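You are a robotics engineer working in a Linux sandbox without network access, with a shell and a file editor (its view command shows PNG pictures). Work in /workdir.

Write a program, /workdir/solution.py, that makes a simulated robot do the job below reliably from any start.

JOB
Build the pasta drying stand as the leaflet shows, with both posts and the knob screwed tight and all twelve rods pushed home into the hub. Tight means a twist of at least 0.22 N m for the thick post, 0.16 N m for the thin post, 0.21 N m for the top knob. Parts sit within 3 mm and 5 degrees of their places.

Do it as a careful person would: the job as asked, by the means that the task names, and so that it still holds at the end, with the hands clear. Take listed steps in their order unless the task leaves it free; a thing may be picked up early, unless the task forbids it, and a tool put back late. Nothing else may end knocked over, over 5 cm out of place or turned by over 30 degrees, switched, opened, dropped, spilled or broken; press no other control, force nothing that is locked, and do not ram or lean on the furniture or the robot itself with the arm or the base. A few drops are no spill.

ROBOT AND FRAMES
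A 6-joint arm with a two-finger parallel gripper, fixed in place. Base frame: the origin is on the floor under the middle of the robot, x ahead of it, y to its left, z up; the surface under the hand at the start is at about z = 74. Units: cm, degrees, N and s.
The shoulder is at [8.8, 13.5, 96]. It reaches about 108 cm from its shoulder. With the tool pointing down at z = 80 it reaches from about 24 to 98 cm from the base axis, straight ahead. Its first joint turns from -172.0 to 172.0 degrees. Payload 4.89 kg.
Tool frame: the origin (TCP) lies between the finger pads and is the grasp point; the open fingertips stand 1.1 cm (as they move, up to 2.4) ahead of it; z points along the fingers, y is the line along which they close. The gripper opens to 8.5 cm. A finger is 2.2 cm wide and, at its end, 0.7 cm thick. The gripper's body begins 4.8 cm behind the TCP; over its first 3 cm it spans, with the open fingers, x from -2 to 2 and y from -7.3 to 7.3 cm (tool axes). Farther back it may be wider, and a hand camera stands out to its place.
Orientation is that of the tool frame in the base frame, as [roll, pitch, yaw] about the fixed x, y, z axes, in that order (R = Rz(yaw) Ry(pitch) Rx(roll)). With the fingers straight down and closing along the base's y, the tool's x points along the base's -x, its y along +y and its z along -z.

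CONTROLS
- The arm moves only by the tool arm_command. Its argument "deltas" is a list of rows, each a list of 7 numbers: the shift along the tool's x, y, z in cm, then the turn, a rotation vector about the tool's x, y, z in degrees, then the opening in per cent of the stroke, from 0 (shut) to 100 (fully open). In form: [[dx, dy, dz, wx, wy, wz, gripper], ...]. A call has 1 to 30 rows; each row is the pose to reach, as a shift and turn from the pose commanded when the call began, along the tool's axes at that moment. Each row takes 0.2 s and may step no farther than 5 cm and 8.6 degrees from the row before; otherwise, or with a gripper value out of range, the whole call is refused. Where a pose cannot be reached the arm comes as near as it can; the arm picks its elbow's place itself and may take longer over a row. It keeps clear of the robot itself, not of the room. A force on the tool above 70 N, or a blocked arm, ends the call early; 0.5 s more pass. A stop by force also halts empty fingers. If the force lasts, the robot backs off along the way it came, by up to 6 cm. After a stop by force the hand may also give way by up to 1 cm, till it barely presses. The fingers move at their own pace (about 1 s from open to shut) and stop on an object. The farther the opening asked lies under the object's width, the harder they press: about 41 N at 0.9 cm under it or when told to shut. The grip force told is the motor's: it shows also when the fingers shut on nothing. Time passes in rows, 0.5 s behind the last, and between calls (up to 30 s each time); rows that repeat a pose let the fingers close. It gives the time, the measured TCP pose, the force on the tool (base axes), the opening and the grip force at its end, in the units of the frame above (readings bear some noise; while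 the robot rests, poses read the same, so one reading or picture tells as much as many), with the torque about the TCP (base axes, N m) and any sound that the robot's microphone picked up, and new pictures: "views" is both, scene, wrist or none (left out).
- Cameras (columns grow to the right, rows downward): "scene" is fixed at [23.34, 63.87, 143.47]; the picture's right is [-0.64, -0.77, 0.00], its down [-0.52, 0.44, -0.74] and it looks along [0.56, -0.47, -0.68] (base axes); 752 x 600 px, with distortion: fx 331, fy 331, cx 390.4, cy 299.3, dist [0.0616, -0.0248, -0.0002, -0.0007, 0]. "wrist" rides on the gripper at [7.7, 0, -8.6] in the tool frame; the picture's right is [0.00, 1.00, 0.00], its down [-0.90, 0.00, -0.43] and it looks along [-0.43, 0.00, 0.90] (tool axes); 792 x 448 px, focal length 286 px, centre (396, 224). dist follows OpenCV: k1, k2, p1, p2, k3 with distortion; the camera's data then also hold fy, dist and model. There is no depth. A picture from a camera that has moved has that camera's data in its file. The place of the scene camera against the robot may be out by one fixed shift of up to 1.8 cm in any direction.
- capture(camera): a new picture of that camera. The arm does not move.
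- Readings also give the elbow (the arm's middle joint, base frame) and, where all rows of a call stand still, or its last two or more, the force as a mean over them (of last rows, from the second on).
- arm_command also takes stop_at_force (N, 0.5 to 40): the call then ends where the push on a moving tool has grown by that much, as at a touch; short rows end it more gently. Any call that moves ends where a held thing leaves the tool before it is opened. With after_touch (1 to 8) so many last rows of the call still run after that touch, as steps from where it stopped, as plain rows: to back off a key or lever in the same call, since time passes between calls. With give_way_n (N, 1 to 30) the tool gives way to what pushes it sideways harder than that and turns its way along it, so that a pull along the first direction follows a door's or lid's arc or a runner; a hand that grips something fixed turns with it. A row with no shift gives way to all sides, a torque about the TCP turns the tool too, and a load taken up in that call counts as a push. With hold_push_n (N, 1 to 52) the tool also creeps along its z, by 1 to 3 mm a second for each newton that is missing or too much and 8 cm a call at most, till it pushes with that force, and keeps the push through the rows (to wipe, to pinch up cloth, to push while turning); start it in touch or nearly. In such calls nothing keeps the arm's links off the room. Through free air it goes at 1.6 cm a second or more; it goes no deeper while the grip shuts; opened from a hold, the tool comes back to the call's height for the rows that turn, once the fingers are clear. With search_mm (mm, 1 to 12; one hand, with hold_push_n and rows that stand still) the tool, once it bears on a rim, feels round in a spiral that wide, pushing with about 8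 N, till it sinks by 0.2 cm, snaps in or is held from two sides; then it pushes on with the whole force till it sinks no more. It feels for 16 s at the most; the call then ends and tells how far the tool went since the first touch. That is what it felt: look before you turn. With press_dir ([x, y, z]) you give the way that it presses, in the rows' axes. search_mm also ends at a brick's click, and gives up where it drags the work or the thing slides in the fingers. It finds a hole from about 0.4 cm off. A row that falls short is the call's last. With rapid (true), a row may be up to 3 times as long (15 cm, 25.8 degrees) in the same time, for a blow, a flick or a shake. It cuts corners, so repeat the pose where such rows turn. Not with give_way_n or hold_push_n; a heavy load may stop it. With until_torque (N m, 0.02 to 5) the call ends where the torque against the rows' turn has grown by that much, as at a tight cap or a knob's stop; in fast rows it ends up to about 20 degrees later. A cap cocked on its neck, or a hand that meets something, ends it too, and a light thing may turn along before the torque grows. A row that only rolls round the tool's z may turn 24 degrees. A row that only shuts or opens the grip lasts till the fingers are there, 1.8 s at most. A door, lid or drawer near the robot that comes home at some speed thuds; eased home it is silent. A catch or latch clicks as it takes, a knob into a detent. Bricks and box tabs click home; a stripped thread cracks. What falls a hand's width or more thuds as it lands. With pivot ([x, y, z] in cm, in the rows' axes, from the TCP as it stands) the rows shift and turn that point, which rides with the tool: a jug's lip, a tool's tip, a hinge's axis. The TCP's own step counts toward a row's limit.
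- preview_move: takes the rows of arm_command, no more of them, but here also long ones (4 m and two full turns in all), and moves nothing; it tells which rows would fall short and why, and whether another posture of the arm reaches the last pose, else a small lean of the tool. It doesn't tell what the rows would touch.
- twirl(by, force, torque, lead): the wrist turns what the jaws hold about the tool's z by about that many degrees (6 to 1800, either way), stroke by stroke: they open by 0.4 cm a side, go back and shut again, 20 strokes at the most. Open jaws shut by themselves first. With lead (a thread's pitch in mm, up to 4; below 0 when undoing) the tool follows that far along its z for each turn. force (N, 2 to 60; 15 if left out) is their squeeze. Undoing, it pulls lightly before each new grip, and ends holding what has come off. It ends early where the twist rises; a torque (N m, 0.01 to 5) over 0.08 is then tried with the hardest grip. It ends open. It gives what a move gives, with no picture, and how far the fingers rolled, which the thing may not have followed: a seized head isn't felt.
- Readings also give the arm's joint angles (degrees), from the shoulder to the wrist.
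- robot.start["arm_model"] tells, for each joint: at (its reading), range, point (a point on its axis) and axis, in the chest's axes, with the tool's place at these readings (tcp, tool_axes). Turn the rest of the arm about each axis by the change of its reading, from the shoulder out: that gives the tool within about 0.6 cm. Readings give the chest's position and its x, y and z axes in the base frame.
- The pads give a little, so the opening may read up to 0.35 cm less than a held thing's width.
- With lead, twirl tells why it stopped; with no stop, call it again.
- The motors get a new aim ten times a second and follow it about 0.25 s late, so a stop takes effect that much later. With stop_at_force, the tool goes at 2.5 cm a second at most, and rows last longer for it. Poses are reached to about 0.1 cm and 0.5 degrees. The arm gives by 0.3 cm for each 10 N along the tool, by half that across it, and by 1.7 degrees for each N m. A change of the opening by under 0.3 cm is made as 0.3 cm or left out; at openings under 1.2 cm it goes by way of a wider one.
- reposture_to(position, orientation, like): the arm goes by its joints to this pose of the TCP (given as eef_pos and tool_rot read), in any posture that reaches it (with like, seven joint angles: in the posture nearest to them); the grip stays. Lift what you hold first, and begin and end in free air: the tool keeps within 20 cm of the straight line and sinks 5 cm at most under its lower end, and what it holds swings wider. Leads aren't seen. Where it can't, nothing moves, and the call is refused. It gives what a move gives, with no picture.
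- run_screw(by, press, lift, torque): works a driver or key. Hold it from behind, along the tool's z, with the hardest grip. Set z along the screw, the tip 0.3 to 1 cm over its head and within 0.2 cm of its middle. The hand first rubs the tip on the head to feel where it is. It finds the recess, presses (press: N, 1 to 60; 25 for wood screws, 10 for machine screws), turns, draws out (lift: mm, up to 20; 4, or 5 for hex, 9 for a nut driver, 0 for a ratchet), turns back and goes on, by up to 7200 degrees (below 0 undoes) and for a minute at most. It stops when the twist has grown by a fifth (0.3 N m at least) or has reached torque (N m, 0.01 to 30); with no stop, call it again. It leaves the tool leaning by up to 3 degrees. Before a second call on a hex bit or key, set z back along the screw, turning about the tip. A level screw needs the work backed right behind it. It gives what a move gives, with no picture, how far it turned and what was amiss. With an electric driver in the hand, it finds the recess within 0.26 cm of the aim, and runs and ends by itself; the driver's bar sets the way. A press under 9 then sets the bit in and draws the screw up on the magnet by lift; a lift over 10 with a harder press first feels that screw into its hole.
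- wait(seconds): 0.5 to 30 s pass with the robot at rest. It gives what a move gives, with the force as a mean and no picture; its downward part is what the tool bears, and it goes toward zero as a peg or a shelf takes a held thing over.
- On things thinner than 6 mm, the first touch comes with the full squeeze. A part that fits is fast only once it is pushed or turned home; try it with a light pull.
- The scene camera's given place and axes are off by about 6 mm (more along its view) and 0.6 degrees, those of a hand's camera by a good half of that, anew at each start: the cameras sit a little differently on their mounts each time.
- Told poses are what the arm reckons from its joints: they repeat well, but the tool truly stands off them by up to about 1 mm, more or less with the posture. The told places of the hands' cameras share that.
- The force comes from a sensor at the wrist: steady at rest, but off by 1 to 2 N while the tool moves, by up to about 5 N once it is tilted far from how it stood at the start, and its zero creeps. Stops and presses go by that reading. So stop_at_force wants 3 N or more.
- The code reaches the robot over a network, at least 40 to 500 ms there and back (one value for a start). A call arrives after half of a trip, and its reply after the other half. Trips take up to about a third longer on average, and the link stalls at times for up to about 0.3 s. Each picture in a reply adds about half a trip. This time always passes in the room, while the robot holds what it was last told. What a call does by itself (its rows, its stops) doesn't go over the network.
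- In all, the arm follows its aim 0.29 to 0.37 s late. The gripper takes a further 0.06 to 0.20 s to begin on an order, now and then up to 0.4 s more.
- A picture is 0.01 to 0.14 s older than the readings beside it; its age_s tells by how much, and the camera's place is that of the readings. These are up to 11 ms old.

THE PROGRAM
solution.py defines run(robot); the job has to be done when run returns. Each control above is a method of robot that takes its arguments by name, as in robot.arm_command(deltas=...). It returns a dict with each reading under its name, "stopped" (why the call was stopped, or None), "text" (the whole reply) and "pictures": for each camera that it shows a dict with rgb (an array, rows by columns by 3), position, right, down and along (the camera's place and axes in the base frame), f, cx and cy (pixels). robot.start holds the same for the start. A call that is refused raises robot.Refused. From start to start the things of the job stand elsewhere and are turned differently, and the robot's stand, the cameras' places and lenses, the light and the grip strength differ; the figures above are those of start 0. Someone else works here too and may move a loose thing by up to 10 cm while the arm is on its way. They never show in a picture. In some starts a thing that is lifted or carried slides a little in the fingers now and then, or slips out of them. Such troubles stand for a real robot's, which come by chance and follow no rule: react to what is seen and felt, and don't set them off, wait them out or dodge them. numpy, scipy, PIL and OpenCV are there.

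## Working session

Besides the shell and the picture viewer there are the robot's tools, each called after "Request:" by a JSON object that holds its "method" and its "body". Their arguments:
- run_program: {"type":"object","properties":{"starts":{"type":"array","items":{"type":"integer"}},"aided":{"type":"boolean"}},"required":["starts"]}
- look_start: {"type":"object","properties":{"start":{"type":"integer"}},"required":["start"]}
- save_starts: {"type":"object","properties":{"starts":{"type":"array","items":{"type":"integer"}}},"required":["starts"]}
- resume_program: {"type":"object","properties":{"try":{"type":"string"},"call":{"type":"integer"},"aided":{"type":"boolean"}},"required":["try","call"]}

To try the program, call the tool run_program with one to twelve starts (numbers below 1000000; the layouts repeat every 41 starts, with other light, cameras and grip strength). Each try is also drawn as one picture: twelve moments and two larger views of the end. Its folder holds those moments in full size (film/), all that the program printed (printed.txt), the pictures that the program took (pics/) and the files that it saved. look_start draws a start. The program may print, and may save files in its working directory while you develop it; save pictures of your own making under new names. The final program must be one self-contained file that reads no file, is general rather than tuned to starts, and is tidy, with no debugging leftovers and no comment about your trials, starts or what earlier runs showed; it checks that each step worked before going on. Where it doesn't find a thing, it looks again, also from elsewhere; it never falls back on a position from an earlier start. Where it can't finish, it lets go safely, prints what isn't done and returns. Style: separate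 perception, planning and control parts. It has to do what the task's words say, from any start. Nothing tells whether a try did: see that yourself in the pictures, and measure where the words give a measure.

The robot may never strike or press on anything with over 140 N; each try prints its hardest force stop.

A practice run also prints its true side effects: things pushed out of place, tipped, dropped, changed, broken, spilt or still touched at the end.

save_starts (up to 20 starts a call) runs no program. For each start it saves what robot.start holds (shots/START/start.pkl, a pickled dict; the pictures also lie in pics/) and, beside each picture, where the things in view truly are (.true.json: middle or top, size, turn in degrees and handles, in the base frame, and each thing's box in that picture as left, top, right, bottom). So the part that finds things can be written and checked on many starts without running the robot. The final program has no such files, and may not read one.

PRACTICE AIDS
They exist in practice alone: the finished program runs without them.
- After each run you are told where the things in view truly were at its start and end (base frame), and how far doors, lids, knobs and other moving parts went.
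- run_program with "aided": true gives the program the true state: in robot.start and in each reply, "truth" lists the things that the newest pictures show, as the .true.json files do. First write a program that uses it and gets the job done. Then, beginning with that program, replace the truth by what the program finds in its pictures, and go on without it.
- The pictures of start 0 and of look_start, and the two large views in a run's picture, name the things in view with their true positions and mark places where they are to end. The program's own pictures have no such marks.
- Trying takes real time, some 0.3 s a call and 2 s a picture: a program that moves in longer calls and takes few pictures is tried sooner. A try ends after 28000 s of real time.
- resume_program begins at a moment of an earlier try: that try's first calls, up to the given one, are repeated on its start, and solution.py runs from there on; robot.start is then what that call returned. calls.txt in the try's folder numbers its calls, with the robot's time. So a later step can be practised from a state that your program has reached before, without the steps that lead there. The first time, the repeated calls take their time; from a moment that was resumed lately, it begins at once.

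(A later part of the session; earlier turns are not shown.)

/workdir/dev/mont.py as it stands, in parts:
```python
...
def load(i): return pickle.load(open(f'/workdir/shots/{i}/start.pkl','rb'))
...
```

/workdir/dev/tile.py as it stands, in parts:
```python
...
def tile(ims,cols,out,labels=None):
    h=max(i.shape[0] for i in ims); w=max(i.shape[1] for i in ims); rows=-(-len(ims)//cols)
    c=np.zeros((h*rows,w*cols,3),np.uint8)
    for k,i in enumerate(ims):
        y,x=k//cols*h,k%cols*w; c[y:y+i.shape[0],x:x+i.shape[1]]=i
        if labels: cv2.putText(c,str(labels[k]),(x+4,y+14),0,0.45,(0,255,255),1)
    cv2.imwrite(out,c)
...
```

```bash
cd /workdir; ls runs/054_start239 runs/054_start239/film; cat dev/mont.py | head -30; cat dev/tile.py; grep -n -i -E "left the tool|thud|crack" runs/054_start*/calls.txt | cut -c1-220 | head -20
```

```text
runs/054_start239:
calls.txt
film
film.png
pics
printed.txt
solution.py

runs/054_start239/film:
00_0s.png
01_38s.png
02_89s.png
03_131s.png
04_193s.png
05_273s.png
06_347s.png
07_487s.png
08_676s.png
09_842s.png
10_990s.png
11_1124s.png
import pickle,sys,numpy as np,cv2
def load(i): return pickle.load(open(f'/workdir/shots/{i}/start.pkl','rb'))
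if __name__=='__main__':
    for g in range(0,20,4):
        ims=[]
        for i in range(g,g+4):
            im=load(i)['pictures']['scene']['rgb'][:,:,::-1].copy()
            print(i,im.shape)
            c=np.zeros((600,800,3),np.uint8); h,w=im.shape[:2]; s=min(600/h,800/w,1); im=cv2.resize(im,None,fx=s,fy=s); c[:im.shape[0],:im.shape[1]]=im
            cv2.putText(c,str(i),(10,30),0,1,(0,255,255),2)
            ims.append(c)
        cv2.imwrite(f'/workdir/dev/m{g}.png',np.vstack([np.hstack(ims[:2]),np.hstack(ims[2:])]))
import sys,cv2,numpy as np
def tile(ims,cols,out,labels=None):
    h=max(i.shape[0] for i in ims); w=max(i.shape[1] for i in ims); rows=-(-len(ims)//cols)
    c=np.zeros((h*rows,w*cols,3),np.uint8)
    for k,i in enumerate(ims):
        y,x=k//cols*h,k%cols*w; c[y:y+i.shape[0],x:x+i.shape[1]]=i
        if labels: cv2.putText(c,str(labels[k]),(x+4,y+14),0,0.45,(0,255,255),1)
    cv2.imwrite(out,c)
if __name__=='__main__':
    # out cols scale crop(x0,y0,x1,y1|-) files
    out,cols,s,crop=sys.argv[1],int(sys.argv[2]),float(sys.argv[3]),sys.argv[4]; ims=[]
    for f in sys.argv[5:]:
        i=cv2.imread(f)
        if crop!='-':
            x0,y0,x1,y1=map(int,crop.split(',')); i=i[y0:y1,x0:x1]
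        ims.append(cv2.resize(i,None,fx=s,fy=s,interpolation=cv2.INTER_CUBIC if s>1 else cv2.INTER_AREA))
    tile(ims,cols,out,[f.split('/')[-1][:-4] for f in sys.argv[5:]])
```

View /workdir/runs/054_start239/film.png

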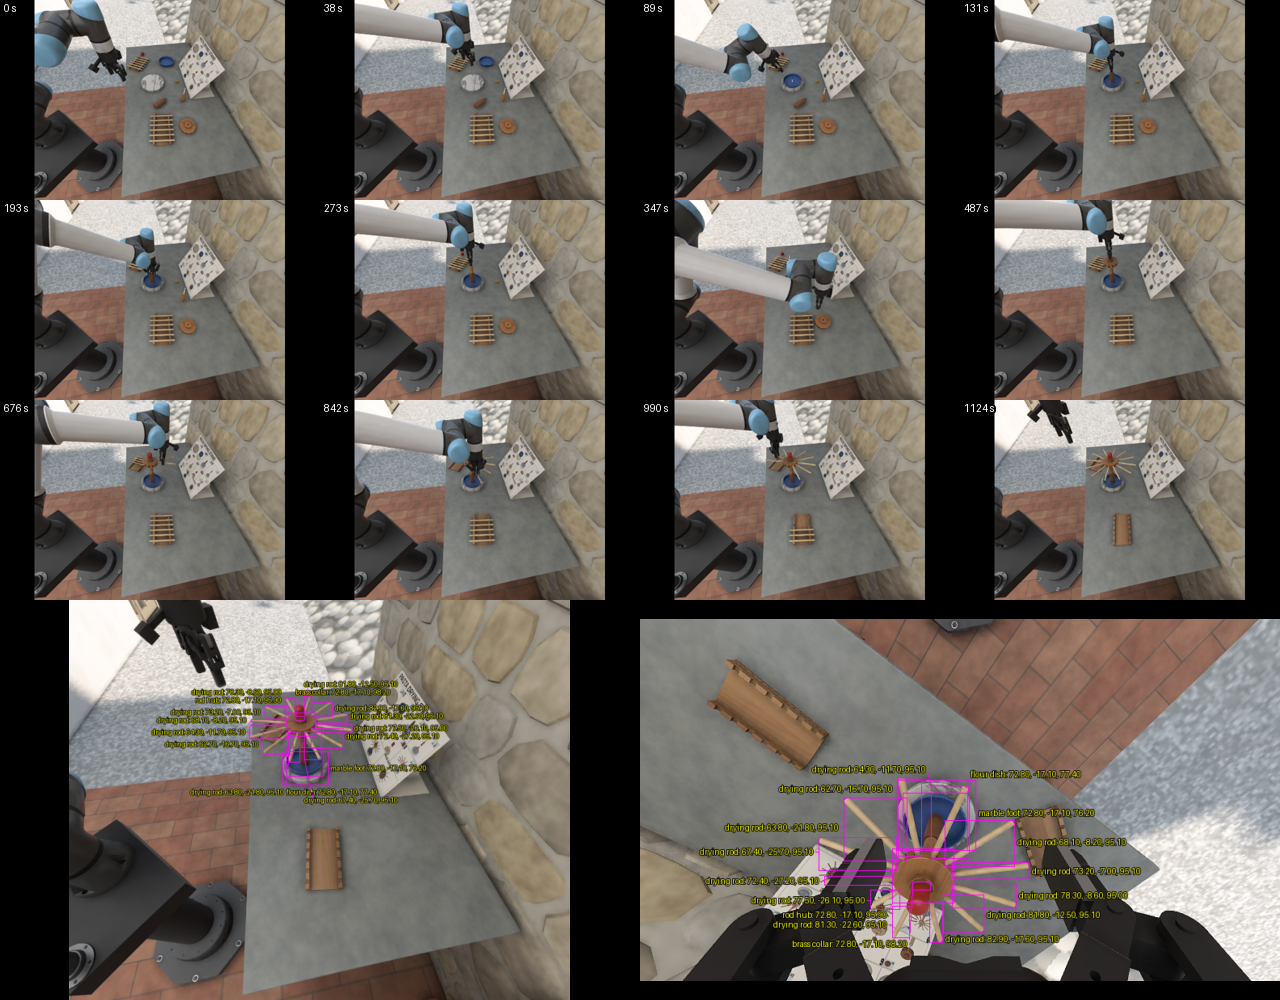

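```bash
cd /workdir; python3 - <<'EOF'
import glob,cv2,sys,numpy as np
sys.path.insert(0,'dev')
from tile import tile
ims=[];lab=[]
for d in sorted(glob.glob('runs/054_start*')):
    f=sorted(glob.glob(d+'/film/11_*'))[0]; im=cv2.imread(f)
    b,g,r=[im[...,i].astype(int) for i in range(3)]
    m=((b>r+35)&(b>g+15)&(g<120)).astype(np.uint8)
    n,l,st,c=cv2.connectedComponentsWithStats(cv2.dilate(m,np.ones((7,7))))
    ims.append(im); lab.append(d[-3:])
    print(d,im.shape)
tile([cv2.resize(i,(480,384)) for i in ims],4,'dev/out.png',lab)
EOF
ls runs/054_start239/pics | tail -3; head -5 runs/054_start239/calls.txt | cut -c1-200; grep -n -i -E "stop" runs/054_start239/calls.txt | cut -c1-160 | head -5
```

```text
runs/054_start228 (400, 640, 3)
runs/054_start229 (400, 640, 3)
runs/054_start230 (400, 640, 3)
runs/054_start231 (400, 640, 3)
runs/054_start232 (400, 640, 3)
runs/054_start233 (400, 640, 3)
runs/054_start234 (400, 640, 3)
runs/054_start235 (400, 640, 3)
runs/054_start236 (400, 640, 3)
runs/054_start237 (400, 640, 3)
runs/054_start238 (400, 640, 3)
runs/054_start239 (400, 640, 3)
543_wrist.png
545_wrist.json
545_wrist.png
1 1.6 s arm_command
2 3.6 s arm_command
3 3.8 s capture
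4 6.3 s arm_command
5 6.5 s capture
```

View /workdir/dev/out.png

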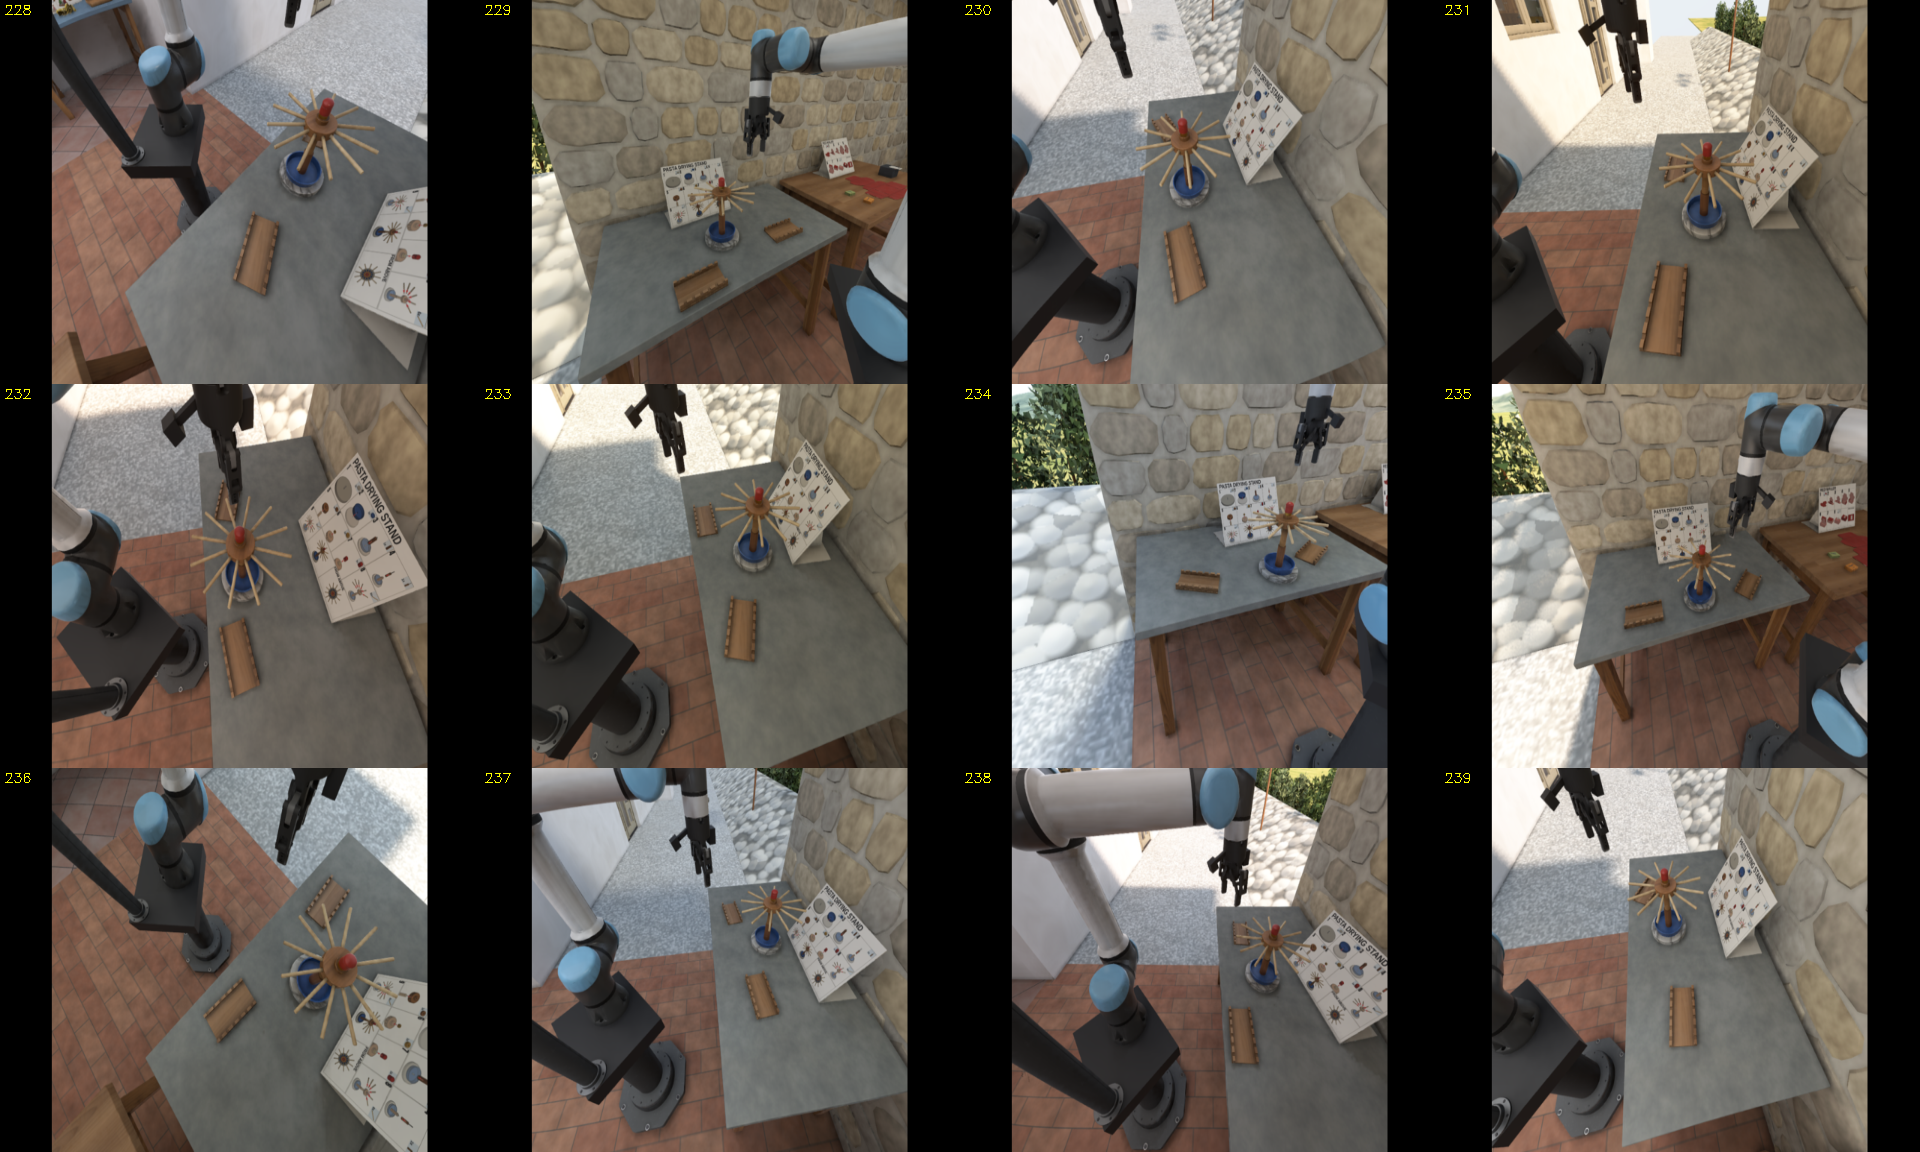

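```bash
cd /workdir; python3 - <<'EOF'
import glob,json,cv2,sys,numpy as np
sys.path.insert(0,'dev')
from tile import tile
for s in (236,239):
    d=f'runs/054_start{s}'
    t={int(l.split()[0]):l.split()[1] for l in open(d+'/calls.txt')}
    fs=sorted(glob.glob(d+'/pics/*_wrist.png'))
    rows=[]
    for f in fs:
        n=int(f.split('/')[-1][:3]); j=json.load(open(f[:-4]+'.json')); rows.append((n,t.get(n),np.round(j['position'],0),f))
    lo,hi=(290,480) if s==236 else (310,480)
    sel=[r for r in rows if r[1] and lo<float(r[1])<hi]
    print(s,[(r[0],r[1]) for r in sel])
    tile([cv2.resize(cv2.imread(r[3]),(396,224)) for r in sel][:20],5,f'dev/r{s}.png',[f'{r[0]} {r[1]}' for r in sel][:20])
EOF
```

```text
236 [(135, '291.8'), (138, '298.6'), (184, '381.4'), (186, '387.3'), (188, '391.9'), (192, '401.4'), (194, '404.9'), (197, '410.2'), (206, '426.6'), (208, '431.5'), (210, '434.8'), (214, '439.6'), (218, '449.8'), (220, '451.9'), (222, '453.7'), (225, '460.3'), (227, '463.8'), (229, '466.8')]
239 [(182, '388.4'), (185, '395.3'), (187, '397.0'), (190, '405.9'), (192, '409.3'), (200, '424.5'), (202, '426.8'), (204, '428.7'), (207, '434.8'), (209, '439.8'), (211, '443.2'), (213, '447.2'), (217, '454.1'), (219, '455.7'), (222, '462.5'), (231, '477.9')]
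```

View /workdir/dev/r236.png

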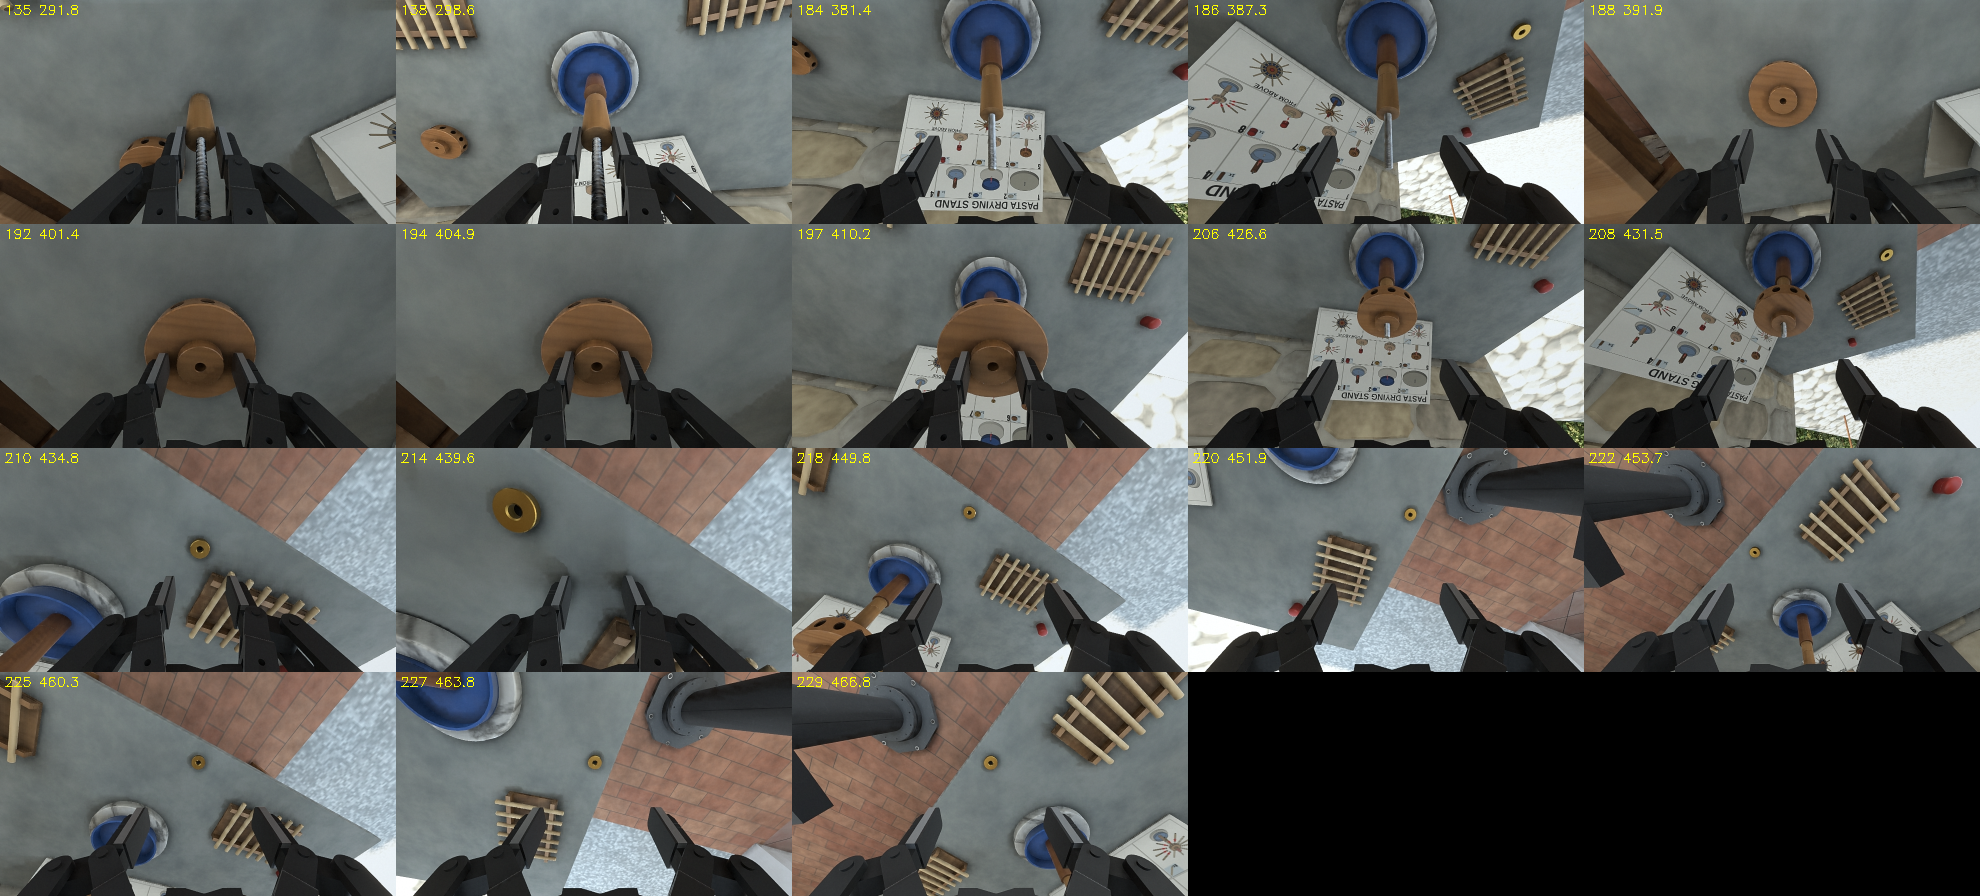

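View /workdir/dev/r239.png

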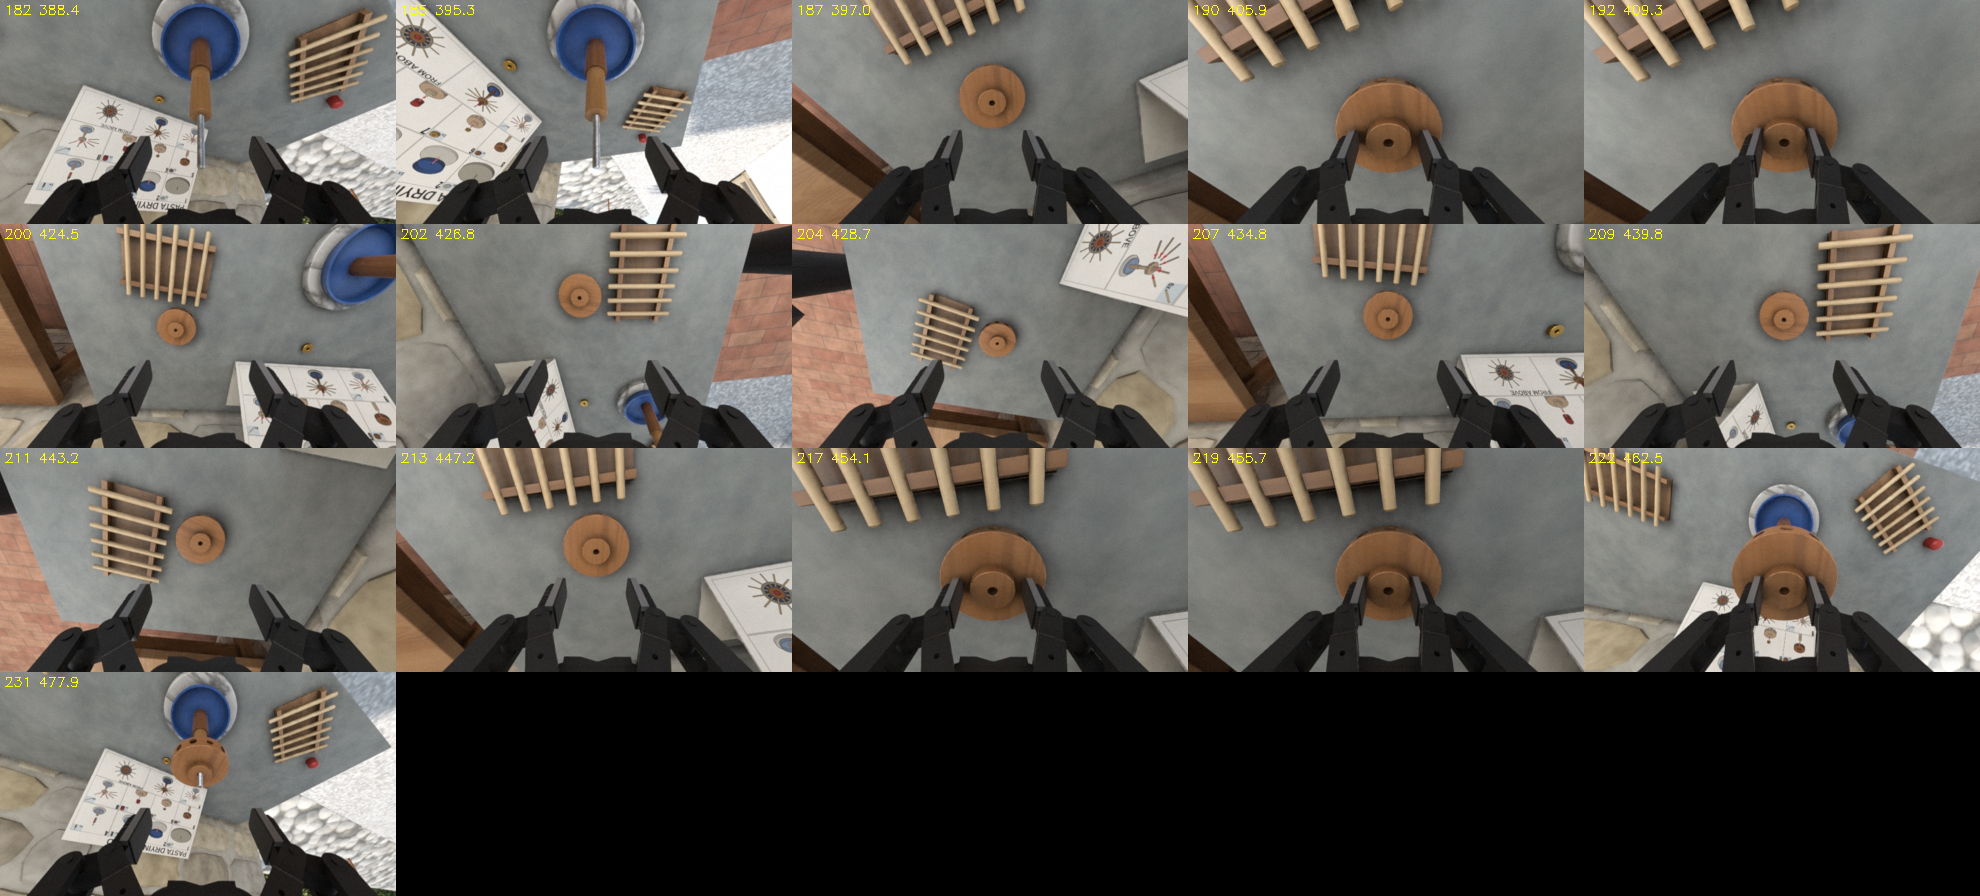

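```bash
cd /workdir; ls runs | sed 's/.*start//' | sort -n | uniq | tr '\n' ' '; ls shots | sort -n | tr '\n' ' '; cmp solution.py runs/054_start239/solution.py && echo same
```

```text
0 1 2 3 4 5 6 7 8 9 10 11 12 13 14 15 16 17 18 19 20 21 22 23 24 25 26 27 28 29 30 31 32 33 34 35 36 37 38 39 40 41 42 43 44 45 46 47 48 49 50 51 53 55 59 60 61 62 64 65 67 68 71 73 80 84 87 93 95 96 98 99 102 104 110 112 114 123 124 126 127 129 130 131 132 133 135 138 207 210 216 218 219 221 222 223 224 225 226 227 228 229 230 231 232 233 234 235 236 237 238 239 0 1 2 3 4 5 6 7 8 9 10 11 12 13 14 15 16 17 18 19 20 21 22 23 24 25 26 27 28 29 30 31 32 33 34 35 36 37 38 39 same
```

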